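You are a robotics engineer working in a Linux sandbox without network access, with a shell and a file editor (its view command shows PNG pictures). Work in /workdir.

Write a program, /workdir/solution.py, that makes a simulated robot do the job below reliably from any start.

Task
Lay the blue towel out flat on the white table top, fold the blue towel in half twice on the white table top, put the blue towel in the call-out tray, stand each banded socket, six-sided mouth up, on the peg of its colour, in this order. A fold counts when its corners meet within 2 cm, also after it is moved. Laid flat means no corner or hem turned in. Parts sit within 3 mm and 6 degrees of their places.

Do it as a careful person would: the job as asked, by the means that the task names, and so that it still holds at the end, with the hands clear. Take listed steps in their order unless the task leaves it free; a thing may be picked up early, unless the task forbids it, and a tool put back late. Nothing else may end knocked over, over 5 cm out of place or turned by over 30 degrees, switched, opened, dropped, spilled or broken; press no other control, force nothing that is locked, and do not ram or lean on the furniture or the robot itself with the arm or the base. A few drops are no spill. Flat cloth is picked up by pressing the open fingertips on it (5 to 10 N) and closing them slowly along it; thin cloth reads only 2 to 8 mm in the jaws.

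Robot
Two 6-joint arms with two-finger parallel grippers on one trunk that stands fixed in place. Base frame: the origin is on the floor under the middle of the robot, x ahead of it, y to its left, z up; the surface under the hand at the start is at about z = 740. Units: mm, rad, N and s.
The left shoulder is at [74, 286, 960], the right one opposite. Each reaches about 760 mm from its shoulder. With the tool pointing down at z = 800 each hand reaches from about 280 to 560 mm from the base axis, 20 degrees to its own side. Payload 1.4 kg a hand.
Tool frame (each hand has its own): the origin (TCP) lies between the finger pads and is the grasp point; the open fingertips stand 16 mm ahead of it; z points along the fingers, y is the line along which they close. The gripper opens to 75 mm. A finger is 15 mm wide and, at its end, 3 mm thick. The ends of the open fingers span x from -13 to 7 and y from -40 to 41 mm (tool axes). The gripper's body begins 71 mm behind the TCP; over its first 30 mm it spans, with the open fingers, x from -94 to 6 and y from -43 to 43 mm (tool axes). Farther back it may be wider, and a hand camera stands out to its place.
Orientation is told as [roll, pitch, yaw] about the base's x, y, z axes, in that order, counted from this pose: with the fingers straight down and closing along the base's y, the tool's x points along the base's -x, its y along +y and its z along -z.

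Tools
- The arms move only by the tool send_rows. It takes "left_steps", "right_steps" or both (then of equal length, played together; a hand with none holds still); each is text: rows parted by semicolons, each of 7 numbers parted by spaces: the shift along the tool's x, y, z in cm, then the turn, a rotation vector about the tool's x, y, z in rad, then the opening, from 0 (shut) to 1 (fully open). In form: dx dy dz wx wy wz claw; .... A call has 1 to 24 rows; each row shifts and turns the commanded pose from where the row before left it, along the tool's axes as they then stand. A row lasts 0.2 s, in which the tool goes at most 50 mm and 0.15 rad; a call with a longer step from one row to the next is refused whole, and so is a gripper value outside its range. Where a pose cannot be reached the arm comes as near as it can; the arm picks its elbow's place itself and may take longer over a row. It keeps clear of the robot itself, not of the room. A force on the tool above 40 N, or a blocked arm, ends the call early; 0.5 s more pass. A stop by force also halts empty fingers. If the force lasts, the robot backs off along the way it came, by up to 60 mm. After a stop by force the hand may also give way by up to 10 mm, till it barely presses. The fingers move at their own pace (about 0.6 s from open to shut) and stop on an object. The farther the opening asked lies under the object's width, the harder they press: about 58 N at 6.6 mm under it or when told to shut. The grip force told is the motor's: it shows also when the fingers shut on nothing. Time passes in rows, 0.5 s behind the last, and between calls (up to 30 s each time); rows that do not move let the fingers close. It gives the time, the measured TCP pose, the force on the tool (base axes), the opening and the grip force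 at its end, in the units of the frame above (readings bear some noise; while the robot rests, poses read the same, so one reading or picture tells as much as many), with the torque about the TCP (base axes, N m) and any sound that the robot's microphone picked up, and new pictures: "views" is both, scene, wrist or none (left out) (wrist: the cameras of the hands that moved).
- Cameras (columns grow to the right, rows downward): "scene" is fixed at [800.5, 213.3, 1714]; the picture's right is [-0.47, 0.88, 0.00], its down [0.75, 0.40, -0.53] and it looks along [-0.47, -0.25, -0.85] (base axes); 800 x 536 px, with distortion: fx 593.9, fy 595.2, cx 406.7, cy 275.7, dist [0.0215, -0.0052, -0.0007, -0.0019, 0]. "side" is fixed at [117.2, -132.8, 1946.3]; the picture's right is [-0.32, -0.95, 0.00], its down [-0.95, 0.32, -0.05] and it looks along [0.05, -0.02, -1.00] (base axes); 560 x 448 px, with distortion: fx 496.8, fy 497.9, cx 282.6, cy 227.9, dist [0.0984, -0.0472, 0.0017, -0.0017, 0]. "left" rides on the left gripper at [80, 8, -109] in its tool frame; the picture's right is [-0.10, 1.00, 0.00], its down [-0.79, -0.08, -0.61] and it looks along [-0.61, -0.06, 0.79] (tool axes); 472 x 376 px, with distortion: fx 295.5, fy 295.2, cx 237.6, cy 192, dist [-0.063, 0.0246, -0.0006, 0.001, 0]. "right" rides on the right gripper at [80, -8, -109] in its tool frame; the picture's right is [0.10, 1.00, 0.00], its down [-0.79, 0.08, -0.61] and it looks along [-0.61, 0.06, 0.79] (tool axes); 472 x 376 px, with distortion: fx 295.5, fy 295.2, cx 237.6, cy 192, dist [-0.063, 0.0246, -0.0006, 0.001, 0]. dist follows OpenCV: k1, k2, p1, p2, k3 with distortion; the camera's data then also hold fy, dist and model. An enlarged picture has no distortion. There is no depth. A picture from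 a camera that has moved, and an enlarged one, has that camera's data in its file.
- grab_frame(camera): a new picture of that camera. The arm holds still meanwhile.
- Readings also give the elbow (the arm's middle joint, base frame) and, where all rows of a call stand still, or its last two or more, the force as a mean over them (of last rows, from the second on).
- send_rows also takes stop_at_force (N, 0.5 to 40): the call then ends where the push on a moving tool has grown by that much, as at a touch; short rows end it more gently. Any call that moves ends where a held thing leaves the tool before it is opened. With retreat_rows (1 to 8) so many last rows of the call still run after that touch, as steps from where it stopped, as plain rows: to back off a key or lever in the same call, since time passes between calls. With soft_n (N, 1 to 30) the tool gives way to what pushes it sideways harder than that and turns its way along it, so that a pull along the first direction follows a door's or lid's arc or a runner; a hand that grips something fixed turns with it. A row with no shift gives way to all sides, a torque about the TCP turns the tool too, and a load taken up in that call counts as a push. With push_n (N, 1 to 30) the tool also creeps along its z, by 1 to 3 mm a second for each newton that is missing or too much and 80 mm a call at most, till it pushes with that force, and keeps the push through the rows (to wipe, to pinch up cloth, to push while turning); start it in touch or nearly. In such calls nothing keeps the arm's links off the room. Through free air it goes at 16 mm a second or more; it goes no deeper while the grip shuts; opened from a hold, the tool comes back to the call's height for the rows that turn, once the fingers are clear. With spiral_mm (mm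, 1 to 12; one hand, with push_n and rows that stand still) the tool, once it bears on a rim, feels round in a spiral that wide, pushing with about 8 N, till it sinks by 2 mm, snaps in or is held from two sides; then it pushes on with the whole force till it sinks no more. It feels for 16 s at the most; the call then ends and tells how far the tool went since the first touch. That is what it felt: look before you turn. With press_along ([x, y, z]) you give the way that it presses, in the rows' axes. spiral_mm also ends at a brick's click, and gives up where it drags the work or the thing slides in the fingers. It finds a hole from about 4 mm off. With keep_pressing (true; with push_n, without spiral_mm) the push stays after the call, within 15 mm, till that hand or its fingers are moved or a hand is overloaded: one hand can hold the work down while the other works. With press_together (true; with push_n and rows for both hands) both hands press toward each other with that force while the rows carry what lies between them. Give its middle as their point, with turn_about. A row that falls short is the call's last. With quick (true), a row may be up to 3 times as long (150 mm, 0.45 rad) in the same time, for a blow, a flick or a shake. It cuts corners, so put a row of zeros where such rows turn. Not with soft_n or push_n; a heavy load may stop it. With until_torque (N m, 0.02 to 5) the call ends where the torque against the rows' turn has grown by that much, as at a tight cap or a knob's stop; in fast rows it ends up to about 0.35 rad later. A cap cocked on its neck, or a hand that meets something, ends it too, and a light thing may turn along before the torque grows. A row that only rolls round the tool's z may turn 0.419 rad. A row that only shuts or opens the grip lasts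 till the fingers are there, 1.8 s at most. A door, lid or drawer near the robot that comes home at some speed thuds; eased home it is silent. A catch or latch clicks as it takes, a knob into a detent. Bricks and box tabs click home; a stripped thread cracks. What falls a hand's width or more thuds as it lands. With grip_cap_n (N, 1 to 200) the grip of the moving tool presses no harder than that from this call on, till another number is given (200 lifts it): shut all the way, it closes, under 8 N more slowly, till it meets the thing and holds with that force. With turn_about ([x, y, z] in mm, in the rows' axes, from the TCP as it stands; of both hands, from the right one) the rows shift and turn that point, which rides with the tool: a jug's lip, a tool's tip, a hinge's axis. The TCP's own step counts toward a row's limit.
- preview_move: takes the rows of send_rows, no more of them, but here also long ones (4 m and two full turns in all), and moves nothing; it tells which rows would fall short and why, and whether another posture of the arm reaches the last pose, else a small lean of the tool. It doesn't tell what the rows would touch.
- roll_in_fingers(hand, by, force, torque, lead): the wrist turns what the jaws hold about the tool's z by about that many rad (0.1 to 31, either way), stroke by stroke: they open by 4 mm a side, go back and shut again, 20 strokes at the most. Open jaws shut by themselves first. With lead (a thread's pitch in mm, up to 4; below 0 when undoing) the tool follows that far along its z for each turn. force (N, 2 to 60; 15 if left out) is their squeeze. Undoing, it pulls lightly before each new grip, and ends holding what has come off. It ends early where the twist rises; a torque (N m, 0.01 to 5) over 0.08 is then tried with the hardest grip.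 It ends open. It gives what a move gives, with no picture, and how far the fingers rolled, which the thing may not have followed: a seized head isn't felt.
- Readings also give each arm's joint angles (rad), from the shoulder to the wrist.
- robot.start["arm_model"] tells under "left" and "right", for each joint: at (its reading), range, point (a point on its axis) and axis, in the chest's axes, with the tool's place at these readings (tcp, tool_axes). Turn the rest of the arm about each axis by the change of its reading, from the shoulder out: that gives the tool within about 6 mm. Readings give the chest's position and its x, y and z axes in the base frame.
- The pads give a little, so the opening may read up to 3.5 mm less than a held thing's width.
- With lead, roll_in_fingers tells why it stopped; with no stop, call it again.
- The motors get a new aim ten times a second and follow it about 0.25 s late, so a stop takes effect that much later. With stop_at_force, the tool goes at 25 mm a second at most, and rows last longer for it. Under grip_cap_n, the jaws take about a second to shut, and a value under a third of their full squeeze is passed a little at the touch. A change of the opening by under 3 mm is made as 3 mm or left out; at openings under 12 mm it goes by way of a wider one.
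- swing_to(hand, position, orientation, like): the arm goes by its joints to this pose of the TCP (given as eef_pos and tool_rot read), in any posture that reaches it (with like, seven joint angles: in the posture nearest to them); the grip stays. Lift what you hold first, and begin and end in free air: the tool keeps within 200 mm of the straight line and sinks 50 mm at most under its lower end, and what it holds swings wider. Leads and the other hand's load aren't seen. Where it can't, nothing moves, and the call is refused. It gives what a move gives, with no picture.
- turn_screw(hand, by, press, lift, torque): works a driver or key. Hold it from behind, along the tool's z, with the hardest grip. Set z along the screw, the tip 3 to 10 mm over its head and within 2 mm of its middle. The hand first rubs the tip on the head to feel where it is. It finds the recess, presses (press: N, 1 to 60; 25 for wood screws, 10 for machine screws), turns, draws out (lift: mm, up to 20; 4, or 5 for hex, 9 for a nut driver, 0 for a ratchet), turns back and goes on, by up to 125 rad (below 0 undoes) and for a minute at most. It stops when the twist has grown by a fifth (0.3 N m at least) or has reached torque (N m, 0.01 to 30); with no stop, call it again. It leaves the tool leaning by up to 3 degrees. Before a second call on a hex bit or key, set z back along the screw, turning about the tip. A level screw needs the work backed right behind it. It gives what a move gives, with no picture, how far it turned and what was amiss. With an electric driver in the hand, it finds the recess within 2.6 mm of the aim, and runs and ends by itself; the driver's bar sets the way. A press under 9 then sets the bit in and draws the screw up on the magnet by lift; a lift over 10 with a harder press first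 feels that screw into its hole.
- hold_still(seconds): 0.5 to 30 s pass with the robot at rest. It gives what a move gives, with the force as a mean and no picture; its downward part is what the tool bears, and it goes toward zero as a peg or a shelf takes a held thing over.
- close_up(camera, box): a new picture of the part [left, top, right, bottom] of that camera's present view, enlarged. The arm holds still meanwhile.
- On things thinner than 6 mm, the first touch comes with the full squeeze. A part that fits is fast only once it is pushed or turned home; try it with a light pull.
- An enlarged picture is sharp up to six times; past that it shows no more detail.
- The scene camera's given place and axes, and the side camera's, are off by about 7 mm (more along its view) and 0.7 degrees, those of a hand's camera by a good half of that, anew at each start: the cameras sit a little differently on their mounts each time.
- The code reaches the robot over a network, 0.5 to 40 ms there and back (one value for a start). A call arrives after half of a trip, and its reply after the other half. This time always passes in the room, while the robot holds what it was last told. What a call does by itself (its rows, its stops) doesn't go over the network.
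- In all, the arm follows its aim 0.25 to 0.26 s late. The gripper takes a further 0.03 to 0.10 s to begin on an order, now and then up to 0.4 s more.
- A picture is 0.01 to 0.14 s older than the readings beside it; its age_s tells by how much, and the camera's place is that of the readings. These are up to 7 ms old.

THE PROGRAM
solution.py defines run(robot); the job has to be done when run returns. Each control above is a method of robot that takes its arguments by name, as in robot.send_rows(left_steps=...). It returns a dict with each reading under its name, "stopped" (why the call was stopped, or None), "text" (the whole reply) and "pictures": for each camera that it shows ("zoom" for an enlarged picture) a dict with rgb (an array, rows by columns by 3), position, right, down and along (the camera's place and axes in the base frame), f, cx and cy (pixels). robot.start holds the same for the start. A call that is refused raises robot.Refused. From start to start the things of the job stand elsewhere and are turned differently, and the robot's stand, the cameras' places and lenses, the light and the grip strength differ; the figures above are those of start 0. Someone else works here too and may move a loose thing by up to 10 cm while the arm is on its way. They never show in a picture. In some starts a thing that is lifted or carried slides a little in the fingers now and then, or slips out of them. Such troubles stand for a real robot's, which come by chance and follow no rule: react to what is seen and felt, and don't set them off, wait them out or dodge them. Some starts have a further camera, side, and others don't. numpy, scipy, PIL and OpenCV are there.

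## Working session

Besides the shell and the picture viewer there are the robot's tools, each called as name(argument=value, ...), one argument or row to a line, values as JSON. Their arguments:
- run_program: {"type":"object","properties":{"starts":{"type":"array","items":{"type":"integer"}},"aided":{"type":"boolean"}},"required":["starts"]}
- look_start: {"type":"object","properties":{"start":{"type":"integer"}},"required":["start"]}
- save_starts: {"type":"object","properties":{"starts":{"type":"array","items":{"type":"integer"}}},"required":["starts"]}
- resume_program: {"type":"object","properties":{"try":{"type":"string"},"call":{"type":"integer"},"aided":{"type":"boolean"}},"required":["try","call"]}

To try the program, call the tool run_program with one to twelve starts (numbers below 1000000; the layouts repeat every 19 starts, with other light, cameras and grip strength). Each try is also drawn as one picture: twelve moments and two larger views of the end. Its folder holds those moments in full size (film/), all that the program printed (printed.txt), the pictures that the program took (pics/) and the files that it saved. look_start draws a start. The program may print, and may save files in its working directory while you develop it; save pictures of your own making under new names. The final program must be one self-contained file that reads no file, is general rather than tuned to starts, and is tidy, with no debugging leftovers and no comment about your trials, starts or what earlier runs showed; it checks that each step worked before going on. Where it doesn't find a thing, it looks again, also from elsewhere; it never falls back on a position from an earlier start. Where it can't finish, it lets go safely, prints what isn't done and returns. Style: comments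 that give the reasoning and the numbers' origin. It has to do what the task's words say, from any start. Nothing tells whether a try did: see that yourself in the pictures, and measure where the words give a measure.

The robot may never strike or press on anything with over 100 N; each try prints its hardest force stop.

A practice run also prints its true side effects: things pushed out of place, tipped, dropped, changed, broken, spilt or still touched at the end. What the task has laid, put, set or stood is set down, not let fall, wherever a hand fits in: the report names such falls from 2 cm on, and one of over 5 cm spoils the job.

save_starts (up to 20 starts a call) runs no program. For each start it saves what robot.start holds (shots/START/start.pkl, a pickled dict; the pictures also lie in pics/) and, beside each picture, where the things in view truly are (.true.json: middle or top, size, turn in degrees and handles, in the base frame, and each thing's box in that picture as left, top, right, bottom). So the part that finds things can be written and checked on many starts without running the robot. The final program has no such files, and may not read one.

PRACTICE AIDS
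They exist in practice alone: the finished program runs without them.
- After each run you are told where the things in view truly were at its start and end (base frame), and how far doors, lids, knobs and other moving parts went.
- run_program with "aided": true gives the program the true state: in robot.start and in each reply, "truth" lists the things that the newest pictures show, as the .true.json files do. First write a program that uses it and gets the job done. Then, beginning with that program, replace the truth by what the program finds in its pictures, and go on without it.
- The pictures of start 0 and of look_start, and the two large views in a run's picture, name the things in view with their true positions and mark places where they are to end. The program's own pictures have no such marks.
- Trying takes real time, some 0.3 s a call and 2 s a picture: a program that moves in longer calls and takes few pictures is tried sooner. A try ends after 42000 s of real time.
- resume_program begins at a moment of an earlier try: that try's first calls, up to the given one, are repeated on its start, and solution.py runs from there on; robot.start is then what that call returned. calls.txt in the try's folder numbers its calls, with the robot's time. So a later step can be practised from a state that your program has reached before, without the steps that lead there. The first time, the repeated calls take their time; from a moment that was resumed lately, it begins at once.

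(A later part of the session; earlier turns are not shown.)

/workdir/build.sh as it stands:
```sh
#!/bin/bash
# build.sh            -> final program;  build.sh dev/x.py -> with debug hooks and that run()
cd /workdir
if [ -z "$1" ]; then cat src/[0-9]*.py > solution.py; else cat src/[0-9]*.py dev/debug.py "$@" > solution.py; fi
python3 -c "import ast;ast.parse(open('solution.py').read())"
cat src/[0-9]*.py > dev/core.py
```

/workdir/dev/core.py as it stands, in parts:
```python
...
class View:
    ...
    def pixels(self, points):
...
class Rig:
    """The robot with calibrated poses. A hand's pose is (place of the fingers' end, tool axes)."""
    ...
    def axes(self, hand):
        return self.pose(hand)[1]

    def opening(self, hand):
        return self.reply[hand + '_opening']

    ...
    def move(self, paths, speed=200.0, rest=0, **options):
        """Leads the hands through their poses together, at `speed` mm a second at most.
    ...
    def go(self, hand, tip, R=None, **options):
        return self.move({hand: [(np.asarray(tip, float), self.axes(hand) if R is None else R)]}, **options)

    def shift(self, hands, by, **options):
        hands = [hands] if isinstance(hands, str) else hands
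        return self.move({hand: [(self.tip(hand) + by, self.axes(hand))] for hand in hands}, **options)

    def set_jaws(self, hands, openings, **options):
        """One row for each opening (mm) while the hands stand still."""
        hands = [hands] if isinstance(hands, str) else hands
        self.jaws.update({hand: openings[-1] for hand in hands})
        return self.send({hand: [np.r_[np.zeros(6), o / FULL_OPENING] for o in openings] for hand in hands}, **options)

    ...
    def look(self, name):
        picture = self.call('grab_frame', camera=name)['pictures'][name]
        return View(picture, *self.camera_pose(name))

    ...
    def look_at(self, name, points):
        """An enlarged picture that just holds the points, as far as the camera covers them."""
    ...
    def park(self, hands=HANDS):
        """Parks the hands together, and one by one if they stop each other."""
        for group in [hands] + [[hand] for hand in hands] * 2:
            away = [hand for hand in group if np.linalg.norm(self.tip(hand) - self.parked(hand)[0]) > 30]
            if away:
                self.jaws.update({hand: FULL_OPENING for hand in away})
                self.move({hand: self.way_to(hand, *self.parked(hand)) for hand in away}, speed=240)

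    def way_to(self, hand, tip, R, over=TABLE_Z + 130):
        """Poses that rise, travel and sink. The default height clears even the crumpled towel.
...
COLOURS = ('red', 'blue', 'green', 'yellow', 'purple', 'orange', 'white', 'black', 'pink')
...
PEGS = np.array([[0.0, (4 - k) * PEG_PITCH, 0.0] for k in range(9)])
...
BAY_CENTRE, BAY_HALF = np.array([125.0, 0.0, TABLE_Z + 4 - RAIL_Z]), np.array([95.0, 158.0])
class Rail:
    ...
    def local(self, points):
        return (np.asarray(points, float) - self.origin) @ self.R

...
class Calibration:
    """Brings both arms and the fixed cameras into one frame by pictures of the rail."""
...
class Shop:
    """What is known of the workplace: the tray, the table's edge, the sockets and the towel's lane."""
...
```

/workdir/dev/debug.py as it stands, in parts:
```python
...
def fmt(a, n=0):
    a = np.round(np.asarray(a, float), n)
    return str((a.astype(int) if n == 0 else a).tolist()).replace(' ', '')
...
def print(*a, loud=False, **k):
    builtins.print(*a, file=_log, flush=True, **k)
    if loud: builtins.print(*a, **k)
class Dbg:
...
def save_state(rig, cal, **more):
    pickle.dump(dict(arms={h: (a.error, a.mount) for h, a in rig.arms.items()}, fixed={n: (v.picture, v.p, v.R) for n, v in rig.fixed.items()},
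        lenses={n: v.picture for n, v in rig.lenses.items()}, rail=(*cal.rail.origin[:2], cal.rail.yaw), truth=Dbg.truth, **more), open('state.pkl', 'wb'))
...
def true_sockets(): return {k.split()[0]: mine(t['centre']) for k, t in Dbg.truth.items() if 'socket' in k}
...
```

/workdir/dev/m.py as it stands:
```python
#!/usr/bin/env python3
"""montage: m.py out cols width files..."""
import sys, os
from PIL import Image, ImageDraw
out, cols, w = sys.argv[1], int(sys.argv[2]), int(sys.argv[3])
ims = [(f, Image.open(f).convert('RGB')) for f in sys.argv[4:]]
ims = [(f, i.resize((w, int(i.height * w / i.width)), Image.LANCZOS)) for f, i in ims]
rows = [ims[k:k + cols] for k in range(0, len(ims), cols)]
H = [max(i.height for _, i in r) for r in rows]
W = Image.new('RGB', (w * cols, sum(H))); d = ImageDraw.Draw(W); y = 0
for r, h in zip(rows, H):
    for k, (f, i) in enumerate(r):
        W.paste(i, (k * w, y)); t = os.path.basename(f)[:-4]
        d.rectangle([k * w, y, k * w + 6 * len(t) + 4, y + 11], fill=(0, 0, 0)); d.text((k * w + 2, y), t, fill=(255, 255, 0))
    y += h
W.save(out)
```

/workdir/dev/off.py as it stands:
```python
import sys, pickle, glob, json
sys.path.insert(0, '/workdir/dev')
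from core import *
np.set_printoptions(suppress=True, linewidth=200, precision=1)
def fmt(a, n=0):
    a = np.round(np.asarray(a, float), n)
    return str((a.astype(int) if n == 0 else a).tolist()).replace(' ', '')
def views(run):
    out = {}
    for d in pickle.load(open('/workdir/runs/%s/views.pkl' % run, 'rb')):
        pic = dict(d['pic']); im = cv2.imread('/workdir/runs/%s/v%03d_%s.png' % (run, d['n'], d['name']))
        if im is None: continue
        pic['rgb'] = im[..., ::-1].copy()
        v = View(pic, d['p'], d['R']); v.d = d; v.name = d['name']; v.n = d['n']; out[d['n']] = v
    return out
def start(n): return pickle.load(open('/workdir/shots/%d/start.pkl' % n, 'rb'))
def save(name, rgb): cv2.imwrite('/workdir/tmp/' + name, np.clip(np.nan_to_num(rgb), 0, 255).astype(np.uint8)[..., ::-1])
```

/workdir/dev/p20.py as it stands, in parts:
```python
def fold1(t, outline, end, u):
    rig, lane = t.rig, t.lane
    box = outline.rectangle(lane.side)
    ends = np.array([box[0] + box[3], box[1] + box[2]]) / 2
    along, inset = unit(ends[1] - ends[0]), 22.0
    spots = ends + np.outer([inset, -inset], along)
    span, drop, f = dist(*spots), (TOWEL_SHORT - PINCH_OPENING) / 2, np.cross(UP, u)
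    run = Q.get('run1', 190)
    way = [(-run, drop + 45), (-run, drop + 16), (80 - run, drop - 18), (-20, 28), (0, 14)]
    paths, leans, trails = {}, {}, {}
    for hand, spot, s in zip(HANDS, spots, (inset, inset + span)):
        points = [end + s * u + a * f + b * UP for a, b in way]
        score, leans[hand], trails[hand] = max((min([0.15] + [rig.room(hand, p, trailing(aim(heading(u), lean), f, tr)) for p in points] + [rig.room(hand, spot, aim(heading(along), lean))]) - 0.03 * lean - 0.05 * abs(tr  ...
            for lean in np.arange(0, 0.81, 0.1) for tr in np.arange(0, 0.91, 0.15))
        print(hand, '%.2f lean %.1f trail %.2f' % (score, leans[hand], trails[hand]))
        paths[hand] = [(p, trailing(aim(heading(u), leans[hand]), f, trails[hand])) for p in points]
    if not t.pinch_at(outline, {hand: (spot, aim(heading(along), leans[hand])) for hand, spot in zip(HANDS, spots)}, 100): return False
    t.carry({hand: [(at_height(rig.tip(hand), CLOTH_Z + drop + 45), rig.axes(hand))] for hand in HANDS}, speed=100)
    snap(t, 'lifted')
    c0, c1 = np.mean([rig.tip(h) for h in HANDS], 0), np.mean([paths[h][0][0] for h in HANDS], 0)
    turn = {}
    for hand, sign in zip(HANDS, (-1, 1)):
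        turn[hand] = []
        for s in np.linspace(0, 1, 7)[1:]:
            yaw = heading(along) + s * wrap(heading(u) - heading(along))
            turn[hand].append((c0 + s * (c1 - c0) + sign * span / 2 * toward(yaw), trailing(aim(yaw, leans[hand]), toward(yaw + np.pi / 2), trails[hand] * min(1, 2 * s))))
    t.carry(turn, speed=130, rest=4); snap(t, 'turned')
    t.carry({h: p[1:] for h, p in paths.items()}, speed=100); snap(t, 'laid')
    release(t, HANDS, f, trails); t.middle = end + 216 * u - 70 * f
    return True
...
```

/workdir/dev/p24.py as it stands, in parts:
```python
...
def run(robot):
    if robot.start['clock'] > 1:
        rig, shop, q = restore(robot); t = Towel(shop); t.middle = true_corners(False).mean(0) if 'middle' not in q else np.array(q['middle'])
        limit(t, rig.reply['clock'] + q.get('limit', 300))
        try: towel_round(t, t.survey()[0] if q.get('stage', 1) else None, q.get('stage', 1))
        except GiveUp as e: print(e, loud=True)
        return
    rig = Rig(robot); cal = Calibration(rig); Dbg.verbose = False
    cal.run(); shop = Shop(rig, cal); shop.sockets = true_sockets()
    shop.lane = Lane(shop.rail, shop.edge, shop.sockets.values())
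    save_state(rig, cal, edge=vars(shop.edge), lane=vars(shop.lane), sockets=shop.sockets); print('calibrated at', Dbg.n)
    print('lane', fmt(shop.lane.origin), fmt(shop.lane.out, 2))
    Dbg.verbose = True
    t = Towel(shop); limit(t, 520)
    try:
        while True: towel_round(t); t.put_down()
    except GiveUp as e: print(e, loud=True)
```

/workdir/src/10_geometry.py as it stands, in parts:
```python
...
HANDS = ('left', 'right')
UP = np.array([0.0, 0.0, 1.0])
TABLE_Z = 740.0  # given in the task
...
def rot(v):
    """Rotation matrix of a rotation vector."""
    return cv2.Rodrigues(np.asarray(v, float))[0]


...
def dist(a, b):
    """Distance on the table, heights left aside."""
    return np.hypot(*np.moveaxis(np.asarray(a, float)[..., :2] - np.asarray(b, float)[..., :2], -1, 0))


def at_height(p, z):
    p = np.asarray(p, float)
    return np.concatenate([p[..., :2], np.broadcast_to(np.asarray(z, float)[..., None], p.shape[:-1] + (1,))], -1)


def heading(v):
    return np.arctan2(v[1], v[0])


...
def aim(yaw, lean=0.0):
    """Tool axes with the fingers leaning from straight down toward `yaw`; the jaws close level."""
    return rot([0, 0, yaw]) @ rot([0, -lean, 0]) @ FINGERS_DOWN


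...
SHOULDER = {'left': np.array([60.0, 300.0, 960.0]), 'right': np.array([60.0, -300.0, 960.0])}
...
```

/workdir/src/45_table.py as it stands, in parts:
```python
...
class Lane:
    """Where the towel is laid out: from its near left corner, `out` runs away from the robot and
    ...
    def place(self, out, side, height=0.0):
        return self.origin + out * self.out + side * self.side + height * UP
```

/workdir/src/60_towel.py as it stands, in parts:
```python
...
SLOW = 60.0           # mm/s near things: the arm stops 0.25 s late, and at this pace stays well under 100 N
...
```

View /workdir/start0/pics/000_scene.png

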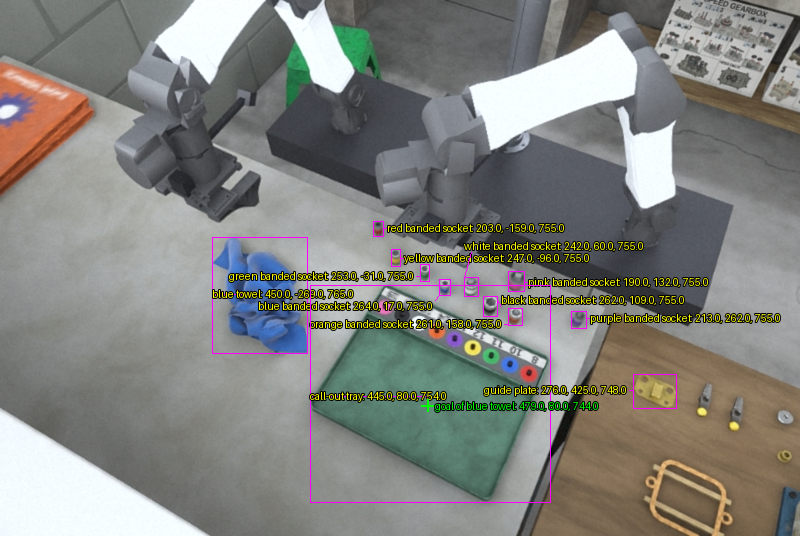

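```bash
cd /workdir
cat > dev/p27.py <<'E'
DIAMETERS = (17, 17, 17, 18, 19, 21, 23, 24, 27)
def grip_pose(foot, yaw, lean):
    R = aim(yaw, lean)
    return foot + 20 * UP + 9 * R[:, 2], R
def finger_gap(tip, R, opening, others):
    pts = np.array([(x, s * (opening / 2 + t * (3 + 0.2 * b)), -b) for x in (-10, 0, 10) for s in (-1, 1) for t in (0, 1) for b in (0, 12, 24, 40)])
    pts = tip + pts @ R.T
    return min([np.hypot(np.maximum(dist(pts, p) - r, 0), np.maximum(pts[:, 2] - p[2] - 30, 0)).min() for p, r in others] + [50])
def best_yaw(rig, hand, foot, lean, opening, others):
    b = heading(foot - SHOULDER[hand]); best = None
    for turn in np.arange(-1.8, 1.81, 0.15):
        tip, R = grip_pose(foot, b + turn, lean)
        room = min(rig.room(hand, tip + up * UP, R) for up in (0, 50))
        gap = finger_gap(tip, R, opening, others)
        if room > 0.05 and gap > 2:
            c = 0.5 * abs(turn) + max(12 - gap, 0) * 0.3 + max(0.2 - room, 0) * 10
            if best is None or c < best[0]: best = c, b + turn
    return best
def run(robot):
    rig = Rig(robot); cal = Calibration(rig); Dbg.verbose = False
    cal.run(); shop = Shop(rig, cal); shop.sockets = true_sockets(); rail = shop.rail
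    shop.lane = Lane(shop.rail, shop.edge, shop.sockets.values())
    save_state(rig, cal, edge=vars(shop.edge), lane=vars(shop.lane), sockets=shop.sockets); print('calibrated at', Dbg.n)
    for name in rig.fixed:
        for y0 in (-330, 0):
            rig.look_at(name, rail.place([(x, y, 0) for x in (-220, 20) for y in (y0, y0 + 330)]))
    Dbg.verbose = True
    placed = {}
    for k in range(8, -1, -1):
        name = COLOURS[k]; S = true_sockets(); shop.sockets = {n: p for n, p in S.items() if n != name}
        foot = at_height(S[name], TABLE_Z); d = DIAMETERS[k]; peg = rail.place(PEGS[k])
        others = [(p - 15 * UP, DIAMETERS[COLOURS.index(n)] / 2) for n, p in shop.sockets.items()]
        ch = []
        for hand in HANDS:
            for lean in np.arange(0, 0.85, 0.1):
                a = best_yaw(rig, hand, peg, lean, d + 8, others); b = a and best_yaw(rig, hand, foot, lean, d + 22, others)
                if b: ch.append((a[0] + b[0] + 2 * lean, hand, lean, b[1], a[1]))
        if not ch: print('RES', name, 'no plan', loud=True); continue
        _, hand, lean, y1, y2 = min(ch)
        print('PLAN', name, hand, 'lean %.1f yaws %.2f %.2f' % (lean, y1, y2))
        rig.park([h for h in HANDS if h != hand])
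        tip, R = grip_pose(foot, y1, lean); rig.jaws[hand] = 75
        rig.move({hand: rig.way_to(hand, tip + 50 * UP, R, TABLE_Z + 70)}, speed=240, rest=1)
        rig.look(hand); S = true_sockets(); tip, R = grip_pose(at_height(S[name], TABLE_Z), y1, lean)
        rig.jaws[hand] = d + 22
        rig.go(hand, tip + 25 * UP, R, speed=100, rest=1); rig.go(hand, tip, R, speed=SLOW)
        rig.look(hand)
        rig.set_jaws(hand, [0, 0, 0], grip_cap_n=200)
        h0 = rig.tip(hand)[2] - TABLE_Z
        rig.shift(hand, 45 * UP, speed=120); rig.look(hand)
        tip, R = grip_pose(peg, y2, lean)
        rig.move({hand: rig.way_to(hand, tip + 40 * UP, R, TABLE_Z + 70)}, speed=200, rest=1)
        rig.look(hand); s = true_sockets()[name]; print('held', fmt(s - peg, 1), 'tip', fmt(rig.tip(hand) - tip, 1), Dbg.truth[name + ' banded socket']['tilt'])
        if rig.opening(hand) < 8:
            print('RES', name, 'lost', Dbg.truth[name + ' banded socket'], loud=True); rig.jaws[hand] = 75; rig.park(); rig.look_at('scene', [s + (x, y, 0) for x in (-80, 80) for y in (-80, 80)]); continue
        rig.shift(hand, peg + (20 + 15) * UP - s, speed=SLOW)
        rig.look(hand); s = true_sockets()[name]; print('over', fmt(s - peg, 1))
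        down = (rig.axes(hand).T @ -UP).tolist(); z0 = rig.tip(hand)[2]
        r = rig.set_jaws(hand, [0] * 10, push_n=8, press_along=down)
        rig.look(hand); s = true_sockets()[name]; print('pushed', fmt(s - peg, 1), 'sank %.1f' % (z0 - rig.tip(hand)[2]), r['text'][-200:].replace('\n', ' ') if k == 8 else '')
        if s[2] - peg[2] > 20:
            r = rig.set_jaws(hand, [0] * 4, push_n=10, press_along=down, spiral_mm=5)
            rig.look(hand); s = true_sockets()[name]; print('spiral', fmt(s - peg, 1), r['stopped'], r['text'][:400].replace('\n', ' '))
        rig.set_jaws(hand, [d + 8] * 2); rig.shift(hand, 40 * UP, speed=100)
        rig.look(hand); s = true_sockets()[name]; t = Dbg.truth[name + ' banded socket']
        print('RES', name, hand[0], 'lean %.1f' % lean, fmt(rail.local(s) - PEGS[k], 1), 'tilt', t['tilt'], t['foot_top_z'], 't%.0f' % rig.reply['clock'], loud=True)
    rig.park()
    for name in rig.fixed:
        rig.look_at(name, rail.place([(x, y, 0) for x in (-60, 60) for y in (-180, 180)]))
E
./build.sh dev/p27.py
```

```text
(no output)
```

run_program(
  starts=[0,3,5,11],
  aided=true,
)

```text
start 0: the program ran to its end; ended at 242 s after 196 calls; force stops 0; side effects: none; picture: runs/059_start0/film.png
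truly, at the start (base frame, mm): blue towel middle [450.0, -269.0, 765.0], its own corners [[493.0, -145.0, 741.0], [457.0, -258.0, 741.0], [417.0, -411.0, 742.0], [390.0, -253.0, 741.0]], 21% lying open; white table top top [500.0, -470.0, 740.0], turned 90.0 degrees; call-out tray top [479.0, 80.0, 744.0], turned -90.0 degrees; red banded socket middle [203.0, -159.0, 755.0], turned -57.0 degrees; blue banded socket middle [264.0, 17.0, 755.0], turned 99.0 degrees; green banded socket middle [253.0, -31.0, 755.0], turned -4.0 degrees; yellow banded socket middle [247.0, -96.0, 755.0], turned -84.0 degrees; purple banded socket middle [213.0, 262.0, 755.0], turned 42.0 degrees; orange banded socket middle [261.0, 158.0, 755.0], turned -83.0 degrees; white banded socket middle [242.0, 60.0, 755.0], turned -63.0 degrees; black banded socket middle [262.0, 109.0, 755.0], turned 71.0 degrees; pink banded socket middle [190.0, 132.0, 755.0], turned -86.0 degrees; call-out tray middle [445.0, 80.0, 754.0], turned -90.0 degrees; guide plate middle [276.0, 425.0, 748.0], turned -90.0 degrees
truly, at the end (base frame, mm): blue towel middle [450.0, -269.0, 765.0], its own corners [[493.0, -145.0, 741.0], [457.0, -258.0, 741.0], [417.0, -411.0, 742.0], [390.0, -253.0, 741.0]], 21% lying open; white table top top [500.0, -470.0, 740.0], turned 90.0 degrees; call-out tray top [479.0, 80.0, 744.0], turned -90.0 degrees; red banded socket middle [355.0, 221.0, 773.0], turned -93.0 degrees; blue banded socket middle [355.0, 185.0, 773.0], turned 89.0 degrees; green banded socket middle [355.0, 151.0, 773.0], turned -5.0 degrees; yellow banded socket middle [355.0, 115.0, 773.0], turned -83.0 degrees; purple banded socket middle [355.0, 80.0, 773.0], turned 42.0 degrees; orange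 banded socket middle [355.0, 45.0, 773.0], turned -98.0 degrees; white banded socket middle [355.0, 9.0, 773.0], turned -45.0 degrees; black banded socket middle [355.0, -25.0, 773.0], turned 95.0 degrees; pink banded socket middle [355.0, -60.0, 773.0], turned -137.0 degrees; spring retainer middle [225.0, 627.0, 744.0], turned -90.0 degrees; rocker arm middle [254.0, 555.0, 745.0], turned -90.0 degrees; rocker arm middle [254.0, 503.0, 745.0], turned -90.0 degrees; cover nut middle [290.0, 638.0, 745.0], turned -90.0 degrees
RES pink l lean 0.0 [1.0,0.4,19.0] tilt 0 [758.0, 788.0] t98
RES black r lean 0.0 [1.0,0.3,19.0] tilt 0 [758.0, 788.0] t122
RES white r lean 0.0 [1.0,-0.8,19.0] tilt 0 [758.0, 788.0] t136
RES orange l lean 0.0 [1.0,0.1,19.0] tilt 0 [758.0, 788.0] t160
RES purple l lean 0.0 [1.0,-0.0,19.0] tilt 0 [758.0, 788.0] t178
RES yellow l lean 0.0 [1.0,-0.1,19.0] tilt 0 [758.0, 788.0] t193
RES green l lean 0.0 [1.0,0.8,19.0] tilt 0 [758.0, 788.0] t207
RES blue l lean 0.0 [1.0,-0.3,19.0] tilt 0 [758.0, 788.0] t221
RES red l lean 0.0 [1.0,0.6,19.0] tilt 0 [758.0, 788.0] t237

start 3: the program ran to its end; ended at 245 s after 195 calls; force stops 0; side effects: none; picture: runs/059_start3/film.png
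truly, at the start (base frame, mm): blue towel middle [349.0, -270.0, 767.0], its own corners [[464.0, -217.0, 744.0], [346.0, -264.0, 741.0], [215.0, -301.0, 746.0], [365.0, -208.0, 744.0]], 19% lying open; white table top top [304.0, -474.0, 740.0], turned 45.0 degrees; call-out tray top [678.0, -70.0, 744.0], turned -135.0 degrees; red banded socket middle [345.0, 3.0, 755.0], turned -80.0 degrees; blue banded socket middle [443.0, -1.0, 755.0], turned 161.0 degrees; green banded socket middle [470.0, 32.0, 755.0], turned 156.0 degrees; yellow banded socket middle [523.0, 68.0, 755.0], turned 75.0 degrees; purple banded socket middle [385.0, 51.0, 755.0], turned 124.0 degrees; orange banded socket middle [580.0, 205.0, 755.0], turned -145.0 degrees; white banded socket middle [621.0, 240.0, 755.0], turned -111.0 degrees; black banded socket middle [549.0, 114.0, 755.0], turned -153.0 degrees; pink banded socket middle [533.0, 174.0, 755.0], turned -161.0 degrees
truly, at the end (base frame, mm): blue towel middle [349.0, -270.0, 767.0], its own corners [[464.0, -217.0, 744.0], [346.0, -264.0, 741.0], [215.0, -301.0, 746.0], [365.0, -208.0, 744.0]], 19% lying open; white table top top [304.0, -474.0, 740.0], turned 45.0 degrees; call-out tray top [679.0, -71.0, 744.0], turned -135.0 degrees; red banded socket middle [692.0, 116.0, 773.0], turned -75.0 degrees; blue banded socket middle [667.0, 91.0, 773.0], turned 157.0 degrees; green banded socket middle [642.0, 66.0, 773.0], turned -149.0 degrees; yellow banded socket middle [617.0, 42.0, 773.0], turned 51.0 degrees; purple banded socket middle [592.0, 17.0, 773.0], turned 127.0 degrees; orange banded socket middle [567.0, -8.0, 773.0], turned 176.0 degrees; white banded socket middle [542.0, -32.0, 773.0], turned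 -147.0 degrees; black banded socket middle [517.0, -58.0, 773.0], turned 130.0 degrees; pink banded socket middle [492.0, -82.0, 773.0], turned 175.0 degrees; folded orange t-shirt middle [-190.0, -785.0, 769.0], turned -134.0 degrees; folded orange t-shirt middle [-174.0, -793.0, 749.0], turned -136.0 degrees
RES pink l lean 0.4 [1.3,-0.3,19.0] tilt 0 [758.0, 788.0] t86
RES black l lean 0.7 [1.3,-0.1,19.0] tilt 0 [758.0, 788.0] t102
RES white lost {'name': 'white banded socket', 'centre': [541.0, -32.0, 773.0], 'size': [23.0, 23.0, 30.0], 'yaw': -146.0, 'tilt': 0, 'foot_top_z': [758.0, 788.0]}
RES orange l lean 0.5 [1.3,0.5,19.0] tilt 0 [758.0, 788.0] t136
RES purple r lean 0.6 [1.3,0.7,19.0] tilt 0 [758.0, 788.0] t160
RES yellow l lean 0.6 [1.3,1.0,19.0] tilt 0 [758.0, 788.0] t183
RES green l lean 0.6 [2.0,0.5,19.0] tilt 0 [758.0, 788.0] t198
RES blue l lean 0.7 [1.3,1.5,19.0] tilt 0 [758.0, 788.0] t224
RES red l lean 0.8 [2.0,1.0,19.0] tilt 0 [758.0, 788.0] t240

start 5: the program ran to its end; ended at 244 s after 201 calls; force stops 0; side effects: none; picture: runs/059_start5/film.png
truly, at the start (base frame, mm): blue towel middle [336.0, -342.0, 767.0], its own corners [[467.0, -307.0, 747.0], [353.0, -331.0, 741.0], [210.0, -360.0, 741.0], [279.0, -274.0, 741.0]], 17% lying open; white table top top [304.0, -545.0, 740.0], turned 45.0 degrees; call-out tray top [678.0, -141.0, 744.0], turned -135.0 degrees; red banded socket middle [553.0, 61.0, 755.0], turned -154.0 degrees; blue banded socket middle [471.0, -11.0, 755.0], turned -113.0 degrees; green banded socket middle [590.0, 155.0, 755.0], turned 116.0 degrees; yellow banded socket middle [518.0, 34.0, 755.0], turned -24.0 degrees; purple banded socket middle [450.0, 35.0, 755.0], turned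 6.0 degrees; orange banded socket middle [547.0, 113.0, 755.0], turned 176.0 degrees; white banded socket middle [410.0, -40.0, 755.0], turned 108.0 degrees; black banded socket middle [384.0, -80.0, 755.0], turned -65.0 degrees; pink banded socket middle [602.0, 74.0, 755.0], turned -143.0 degrees; call-out tray middle [654.0, -117.0, 754.0], turned -135.0 degrees
truly, at the end (base frame, mm): blue towel middle [336.0, -342.0, 767.0], its own corners [[467.0, -307.0, 747.0], [353.0, -331.0, 741.0], [210.0, -360.0, 741.0], [279.0, -274.0, 741.0]], 17% lying open; white table top top [304.0, -545.0, 740.0], turned 45.0 degrees; call-out tray top [679.0, -142.0, 744.0], turned -135.0 degrees; red banded socket middle [693.0, 45.0, 773.0], turned -149.0 degrees; blue banded socket middle [667.0, 20.0, 773.0], turned -117.0 degrees; green banded socket middle [642.0, -4.0, 773.0], turned 77.0 degrees; yellow banded socket middle [617.0, -29.0, 773.0], turned -34.0 degrees; purple banded socket middle [592.0, -53.0, 773.0], turned 5.0 degrees; orange banded socket middle [567.0, -79.0, 773.0], turned 150.0 degrees; white banded socket middle [542.0, -103.0, 773.0], turned 111.0 degrees; black banded socket middle [517.0, -128.0, 773.0], turned -62.0 degrees; pink banded socket middle [492.0, -153.0, 773.0], turned -168.0 degrees; folded orange t-shirt middle [-190.0, -855.0, 769.0], turned -134.0 degrees; folded orange t-shirt middle [-174.0, -864.0, 749.0], turned -136.0 degrees
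RES pink l lean 0.6 [1.3,-0.3,19.0] tilt 0 [758.0, 788.0] t88
RES black r lean 0.1 [0.5,0.6,19.0] tilt 0 [758.0, 788.0] t112
RES white r lean 0.2 [1.3,0.2,19.0] tilt 0 [758.0, 788.0] t127
RES orange l lean 0.7 [1.3,0.5,19.0] tilt 0 [758.0, 788.0] t149
RES purple r lean 0.5 [1.3,0.7,19.0] tilt 0 [758.0, 788.0] t174
RES yellow r lean 0.6 [0.5,0.3,19.0] tilt 0 [758.0, 788.0] t188
RES green l lean 0.8 [1.3,1.2,19.0] tilt 0 [758.0, 788.0] t210
RES blue l lean 0.8 [2.0,0.8,19.0] tilt 0 [758.0, 788.0] t224
RES red l lean 0.8 [2.7,1.7,19.0] tilt 0 [758.0, 788.0] t238

start 11: the program ran to its end; ended at 191 s after 164 calls; force stops 0; side effects: none; picture: runs/059_start11/film.png
truly, at the start (base frame, mm): blue towel middle [380.0, 81.0, 762.0], its own corners [[442.0, 212.0, 750.0], [391.0, 98.0, 741.0], [326.0, -54.0, 742.0], [319.0, 144.0, 741.0]], 26% lying open; white table top top [500.0, -170.0, 740.0], turned 90.0 degrees; call-out tray top [479.0, 380.0, 744.0], turned -90.0 degrees; red banded socket middle [186.0, 226.0, 755.0], turned 98.0 degrees; blue banded socket middle [188.0, 301.0, 755.0], turned -37.0 degrees; green banded socket middle [267.0, 415.0, 755.0], turned -116.0 degrees; yellow banded socket middle [253.0, 507.0, 755.0], turned -16.0 degrees; purple banded socket middle [233.0, 207.0, 755.0], turned -58.0 degrees; orange banded socket middle [184.0, 567.0, 755.0], turned -99.0 degrees; white banded socket middle [208.0, 497.0, 755.0], turned -42.0 degrees; black banded socket middle [271.0, 333.0, 755.0], turned -57.0 degrees; pink banded socket middle [261.0, 458.0, 755.0], turned -102.0 degrees; call-out tray middle [445.0, 380.0, 754.0], turned -90.0 degrees
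truly, at the end (base frame, mm): blue towel middle [380.0, 81.0, 762.0], its own corners [[442.0, 212.0, 750.0], [391.0, 98.0, 741.0], [326.0, -54.0, 742.0], [319.0, 144.0, 741.0]], 26% lying open; white table top top [500.0, -170.0, 740.0], turned 90.0 degrees; call-out tray top [479.0, 380.0, 744.0], turned -90.0 degrees; red banded socket middle [186.0, 226.0, 755.0], turned 98.0 degrees; blue banded socket middle [188.0, 301.0, 755.0], turned -37.0 degrees; green banded socket middle [355.0, 450.0, 773.0], turned -127.0 degrees; yellow banded socket middle [345.0, 397.0, 767.0], turned 111.0 degrees; purple banded socket middle [355.0, 380.0, 773.0], turned 88.0 degrees; orange banded socket middle [355.0, 345.0, 773.0], turned -88.0 degrees; white banded socket middle [355.0, 310.0, 773.0], turned 27.0 degrees; black banded socket middle [355.0, 275.0, 773.0], turned -140.0 degrees; pink banded socket middle [355.0, 240.0, 773.0], turned -170.0 degrees; guide plate middle [276.0, 725.0, 748.0], turned -90.0 degrees; rocker arm middle [254.0, 803.0, 745.0], turned -90.0 degrees; folded orange t-shirt middle [371.0, -739.0, 769.0], turned -89.0 degrees; folded orange t-shirt middle [388.0, -734.0, 749.0], turned -91.0 degrees
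RES pink l lean 0.0 [1.0,0.4,19.0] tilt 0 [758.0, 788.0] t76
RES black l lean 0.0 [1.0,0.3,19.0] tilt 0 [758.0, 788.0] t92
RES white l lean 0.0 [1.0,0.2,19.0] tilt 0 [758.0, 788.0] t110
RES orange l lean 0.0 [1.0,0.1,19.0] tilt 0 [758.0, 788.0] t126
RES purple l lean 0.0 [1.0,0.0,19.0] tilt 0 [758.0, 788.0] t154
RES yellow lost {'name': 'yellow banded socket', 'centre': [345.0, 397.0, 767.0], 'size': [18.0, 18.0, 30.0], 'yaw': 111.0, 'tilt': 90, 'foot_top_z': [754.0, 780.0]}
RES green l lean 0.0 [1.0,-0.2,19.0] tilt 0 [758.0, 788.0] t180
RES blue lost {'name': 'blue banded socket', 'centre': [188.0, 301.0, 755.0], 'size': [17.0, 17.0, 30.0], 'yaw': -37.0, 'tilt': 0, 'foot_top_z': [740.0, 770.0]}
RES red no plan
```

```bash
cd /workdir; sed -n '/PLAN white/,/PLAN orange/p' runs/059_start3/log.txt | cut -c1-170; echo; sed -n '/PLAN yellow/,$p' runs/059_start11/log.txt | cut -c1-170; grep -E "^(held|over|pushed|spiral)" runs/059_start5/log.txt | cut -c1-260 | head -14
```

```text
PLAN white left lean 0.5 yaws -0.10 -0.75
  #73 t106 r15 l [618,245,807] F[-10,2,0] o75.0 g0 
  #75 t107 r3 l [616,246,779] F[0,0,1] o45.1 g0 
  #76 t108 r3 l [615,246,751] F[0,0,1] o45.1 g0 
  #78 t109 r3 l [615,246,751] F[1,1,0] o21.8 g56 
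  #79 t110 r2 l [614,245,793] F[2,-1,-3] o21.8 g57 
  #81 t114 r10 l [538,-29,809] F[-3,3,0] o0.0 g44 stopped in row 10 (left hand): the held thing left the tool; the commanded pose is now the measured one
held [1.0,-0.7,19.0] tip [2.9,-0.1,43.4] 0
RES white lost {'name': 'white banded socket', 'centre': [541.0, -32.0, 773.0], 'size': [23.0, 23.0, 30.0], 'yaw': -146.0, 'tilt': 0, 'foot_top_z': [758.0, 788.0]}
  #83 t119 r24 l [53,560,950] F[0,-3,-1] o74.5 g0 
PLAN orange left lean 0.5 yaws -0.17 -0.84

PLAN yellow left lean 0.0 yaws 0.82 1.13
  #122 t156 r6 l [253,511,802] F[-2,-2,0] o74.8 g0 
  #124 t157 r3 l [255,511,777] F[0,0,1] o39.6 g0 
  #125 t158 r3 l [255,510,751] F[-1,0,1] o39.6 g0 
  #127 t160 r3 l [254,509,750] F[0,0,1] o16.7 g54 
  #128 t161 r2 l [255,510,794] F[0,0,-4] o16.7 g54 
  #130 t163 r6 l [355,416,807] F[0,0,0] o0.0 g41 stopped in row 6 (left hand): the held thing left the tool; the commanded pose is now the measured one
held [-9.2,-18.0,13.0] tip [0.5,-1.6,41.8] 90
RES yellow lost {'name': 'yellow banded socket', 'centre': [345.0, 397.0, 767.0], 'size': [18.0, 18.0, 30.0], 'yaw': 111.0, 'tilt': 90, 'foot_top_z': [754.0, 780.0]}
  #132 t165 r10 l [53,560,952] F[0,-4,-2] o74.8 g0 
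PLAN green left lean 0.0 yaws 0.67 0.48
  #134 t168 r9 l [268,417,802] F[1,-1,2] o74.8 g0 
  #136 t169 r3 l [267,418,776] F[-1,0,2] o38.7 g0 
  #137 t170 r3 l [267,419,751] F[-1,0,2] o38.7 g0 
  #139 t172 r3 l [267,419,750] F[1,-1,1] o15.8 g54 
  #140 t173 r2 l [268,419,795] F[0,0,-2] o15.8 g54 
  #142 t174 r5 l [356,451,806] F[-2,-1,-1] o15.8 g54 
held [1.0,-2.2,58.0] tip [1.1,-1.2,41.3] 1
  #144 t175 r2 l [354,453,783] F[0,-1,2] o15.8 g54 
over [-1.0,-2.2,35.0]
  #146 t178 r10 l [355,455,766] F[2,0,10] o15.8 g54 
pushed [1.0,-0.2,19.0] sank 16.9 
  #148 t179 r2 l [355,455,767] F[-1,0,3] o24.9 g0 
  #149 t180 r2 l [353,454,802] F[3,1,-1] o24.9 g0 
RES green l lean 0.0 [1.0,-0.2,19.0] tilt 0 [758.0, 788.0] t180
PLAN blue left lean 0.0 yaws 0.04 1.17
  #151 t182 r6 l [225,340,802] F[4,1,-1] o75.0 g0 
  #153 t183 r4 l [224,340,802] F[0,0,0] o38.9 g0 
  #154 t184 r6 l [224,340,802] F[-1,0,0] o38.9 g0 
  #156 t185 r3 l [224,340,802] F[0,1,0] o0.0 g42 
  #157 t186 r2 l [224,340,803] F[0,-1,-1] o0.0 g41 
  #159 t188 r10 l [356,487,807] F[-1,-2,1] o0.0 g41 
held [-167.7,-182.7,1.0] tip [0.8,-0.3,42.2] 0
RES blue lost {'name': 'blue banded socket', 'centre': [188.0, 301.0, 755.0], 'size': [17.0, 17.0, 30.0], 'yaw': -37.0, 'tilt': 0, 'foot_top_z': [740.0, 770.0]}
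  #161 t191 r10 l [54,557,949] F[0,-2,-1] o75.0 g0 
RES red no plan
held [-0.3,0.9,55.0] tip [0.7,0.7,42.0] 1
over [0.7,-0.1,36.0]
pushed [0.7,-1.1,19.0] sank 18.5 : [59.0, -349.1, 1222.1] left joints allow a turn about the tool's z of: [2.094, -1.92] chest position: [-0.5, 0.1, 960.0] chest axes: [[1.0, 0.0, 0.0002], [0.0, 1.0, -0.0001], [-0.0002, 0.0001, 1.0]]
held [1.8,-0.9,60.0] tip [0.5,-0.1,42.5] 0
over [0.8,0.1,34.0]
pushed [0.8,0.1,19.0] sank 16.0 
held [3.0,-2.7,57.0] tip [2.2,-0.6,40.7] 1
over [-1.0,-1.8,34.0]
pushed [0.0,-0.7,19.0] sank 17.4 
held [-0.8,2.4,61.0] tip [1.4,1.6,45.4] 1
over [0.2,2.4,33.0]
pushed [1.2,-0.6,19.0] sank 16.1 
held [4.4,-3.4,59.0] tip [1.3,-2.9,42.1] 1
over [-1.6,-0.4,33.0]
```

```bash
cd /workdir && ls runs/059_start11/v1[12]* runs/059_start11/v13* runs/059_start11/v14* runs/059_start11/v16* | xargs -n1 basename | tr '\n' ' '; d=runs/059_start11; e=runs/059_start5; ls $e/v0[3-5]* | xargs -n1 basename | tr '\n' ' '; python3 dev/m.py tmp/a.png 3 472 $d/v123_left.png $d/v126_left.png $d/v129_left.png $d/v131_left.png $d/v143_left.png $d/v145_left.png
```

```text
v110_left.png v112_left.png v114_left.png v116_left.png v118_left.png v121_left.png v123_left.png v126_left.png v129_left.png v131_left.png v133_scene.png v135_left.png v138_left.png v141_left.png v143_left.png v145_left.png v147_left.png v160_left.png v162_scene.png v163_scene.png v164_side.png v031_right.png v033_right.png v035_scene.png v036_scene.png v037_side.png v038_side.png v040_left.png v043_left.png v046_left.png v048_left.png v050_left.png v052_left.png v055_left.png v059_right.png 
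```

View /workdir/tmp/a.png

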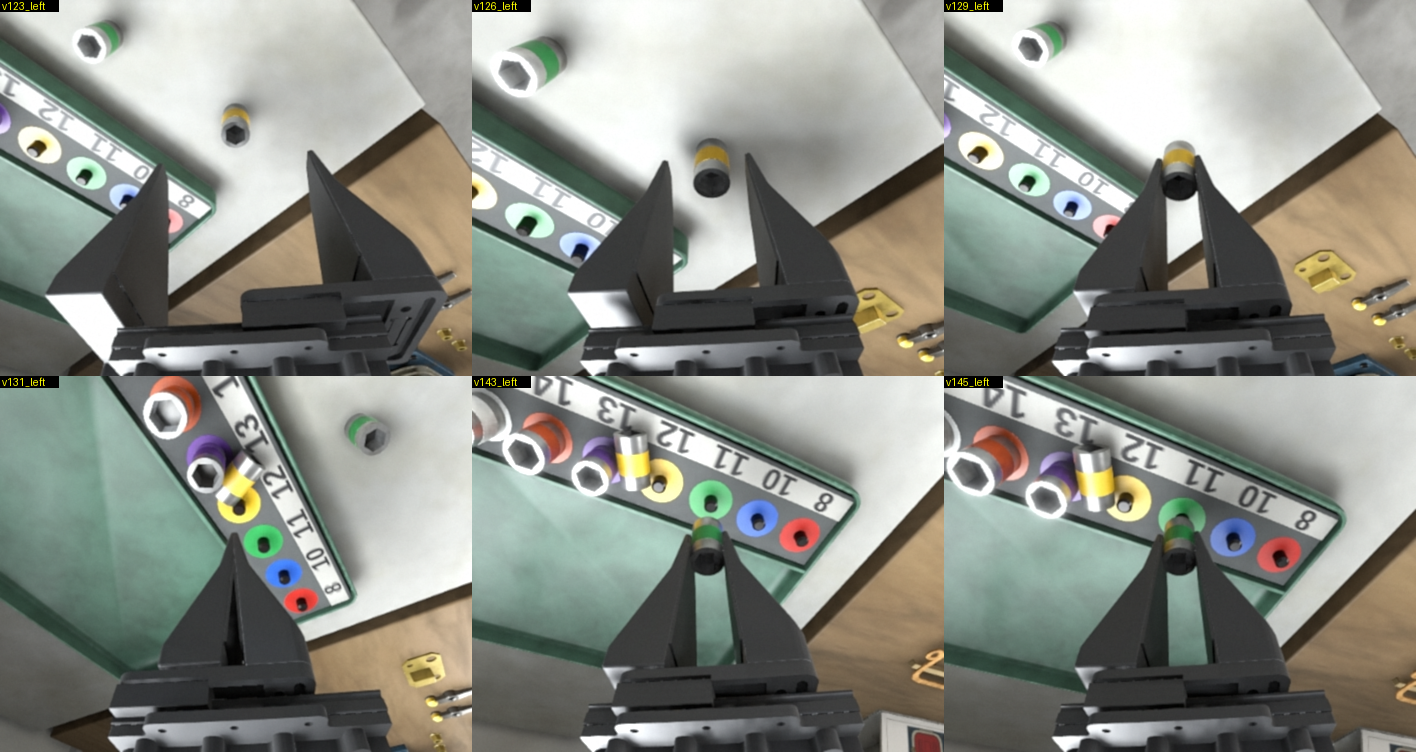

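```bash
cd /workdir && e=runs/059_start5; f=runs/059_start3; python3 dev/m.py tmp/a.png 3 520 $e/v035_scene.png $e/v036_scene.png $e/v038_side.png $(ls $f/v03[4-8]_s*.png | sed -n '1,2p;4p') $e/v040_left.png $e/v048_left.png  $(ls $e/v1[89]*_left.png | sed -n 2p)
```

```text
(no output)
```

View /workdir/tmp/a.png

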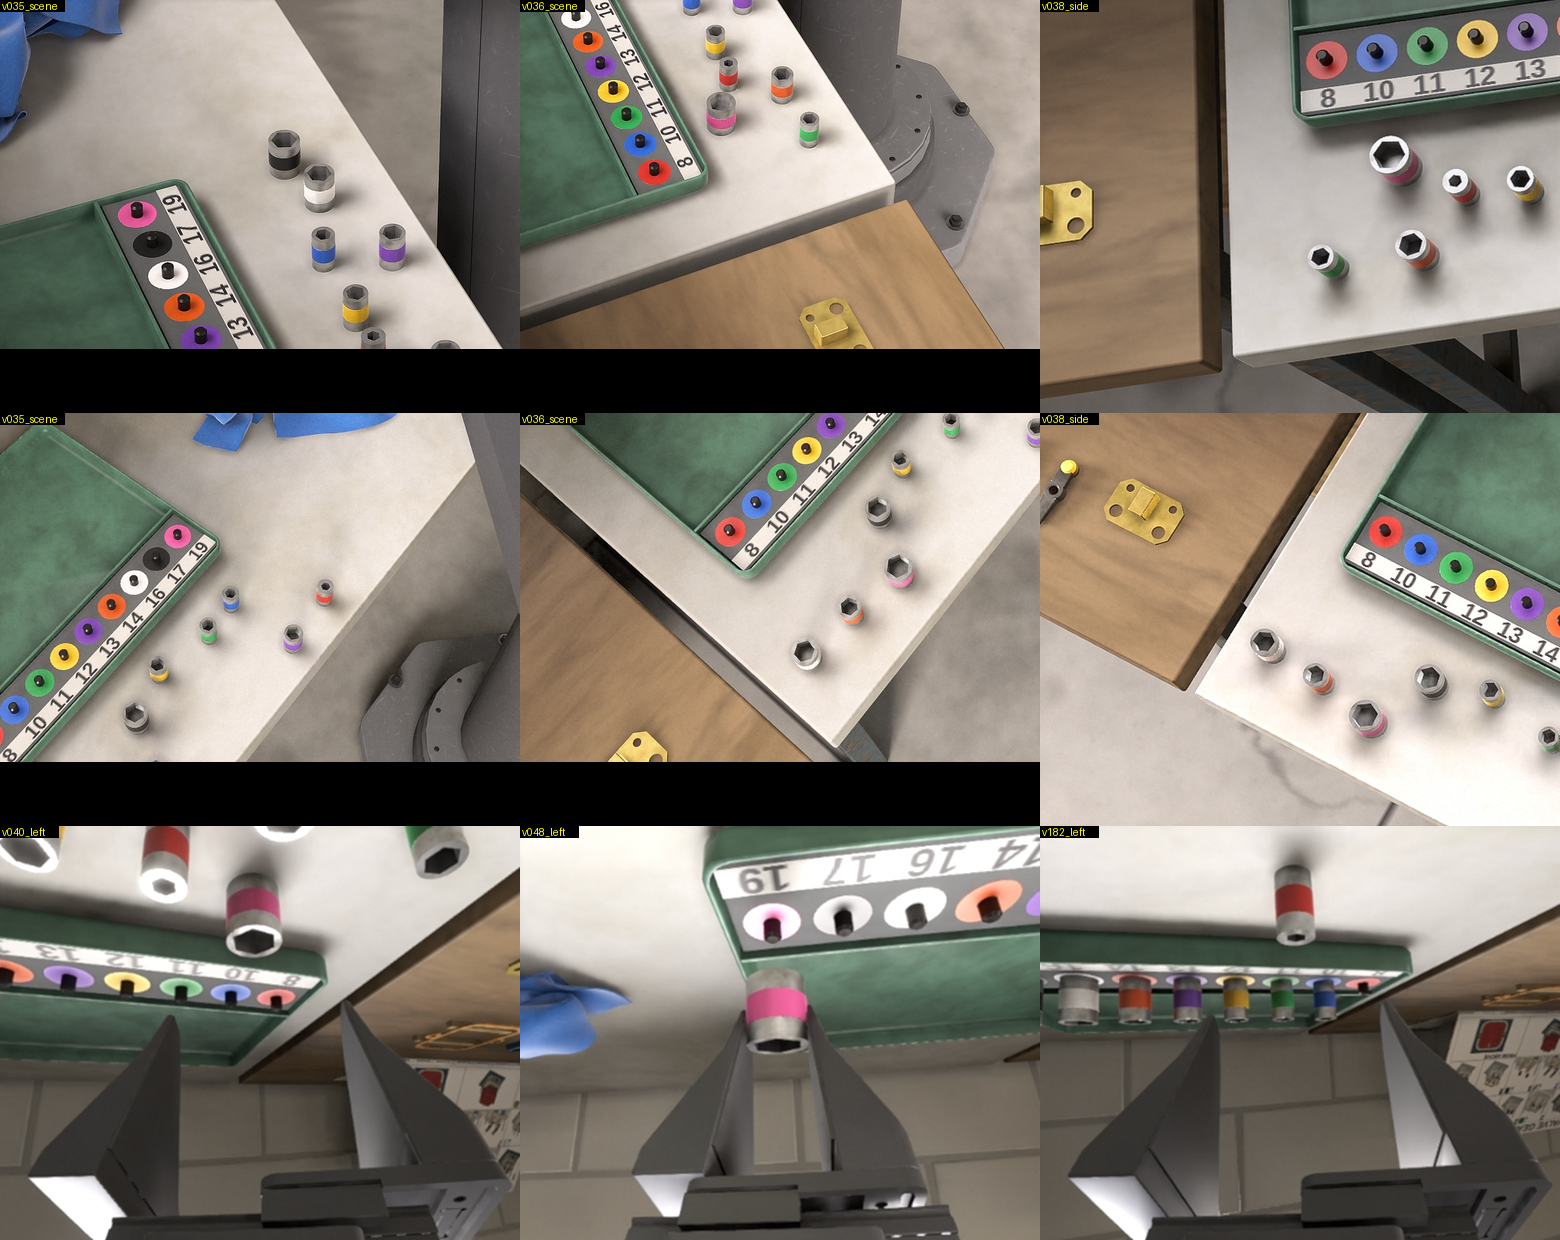

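```bash
cd /workdir
cd dev && cat > t21.py <<'E'
from off import *
def crop(v, p, half=24, size=380):
    uv = v.pixels(p); s = half * v.focal[0] / np.linalg.norm(p - v.p)
    M = np.array([[size/2/s, 0, size/2 - uv[0]*size/2/s], [0, size/2/s, size/2 - uv[1]*size/2/s]])
    return cv2.warpAffine(v.rgb, M, (size, size), flags=cv2.INTER_CUBIC)
def truth(v, s):
    T = v.d['truth']['call-out tray_bay']; Q = rot([0, 0, np.radians(T['yaw'] + 90)]); rail = Rail(*s['rail'])
    return {k.split()[0]: rail.place((np.array(t['centre']) - T['top']) @ Q + BAY_CENTRE) for k, t in v.d['truth'].items() if 'socket' in k}
if __name__ == '__main__':
    V = views('059_start5'); s = pickle.load(open('/workdir/runs/059_start5/state.pkl', 'rb'))
    v = V[35]; T = truth(v, s); ims = [crop(v, T[c]) for c in ('black', 'white', 'blue')]
    v = V[182]; T = truth(v, s); ims += [crop(v, T['red'])]
    V = views('059_start11'); s = pickle.load(open('/workdir/runs/059_start11/state.pkl', 'rb'))
    for n in (133, 145, 163, 164):
        v = V[n]; T = truth(v, s); ims.append(crop(v, T['yellow']))
    save('a.png', np.vstack([np.hstack(ims[:4]), np.hstack(ims[4:])]))
E
python3 t21.py
```

```text
(no output)
```

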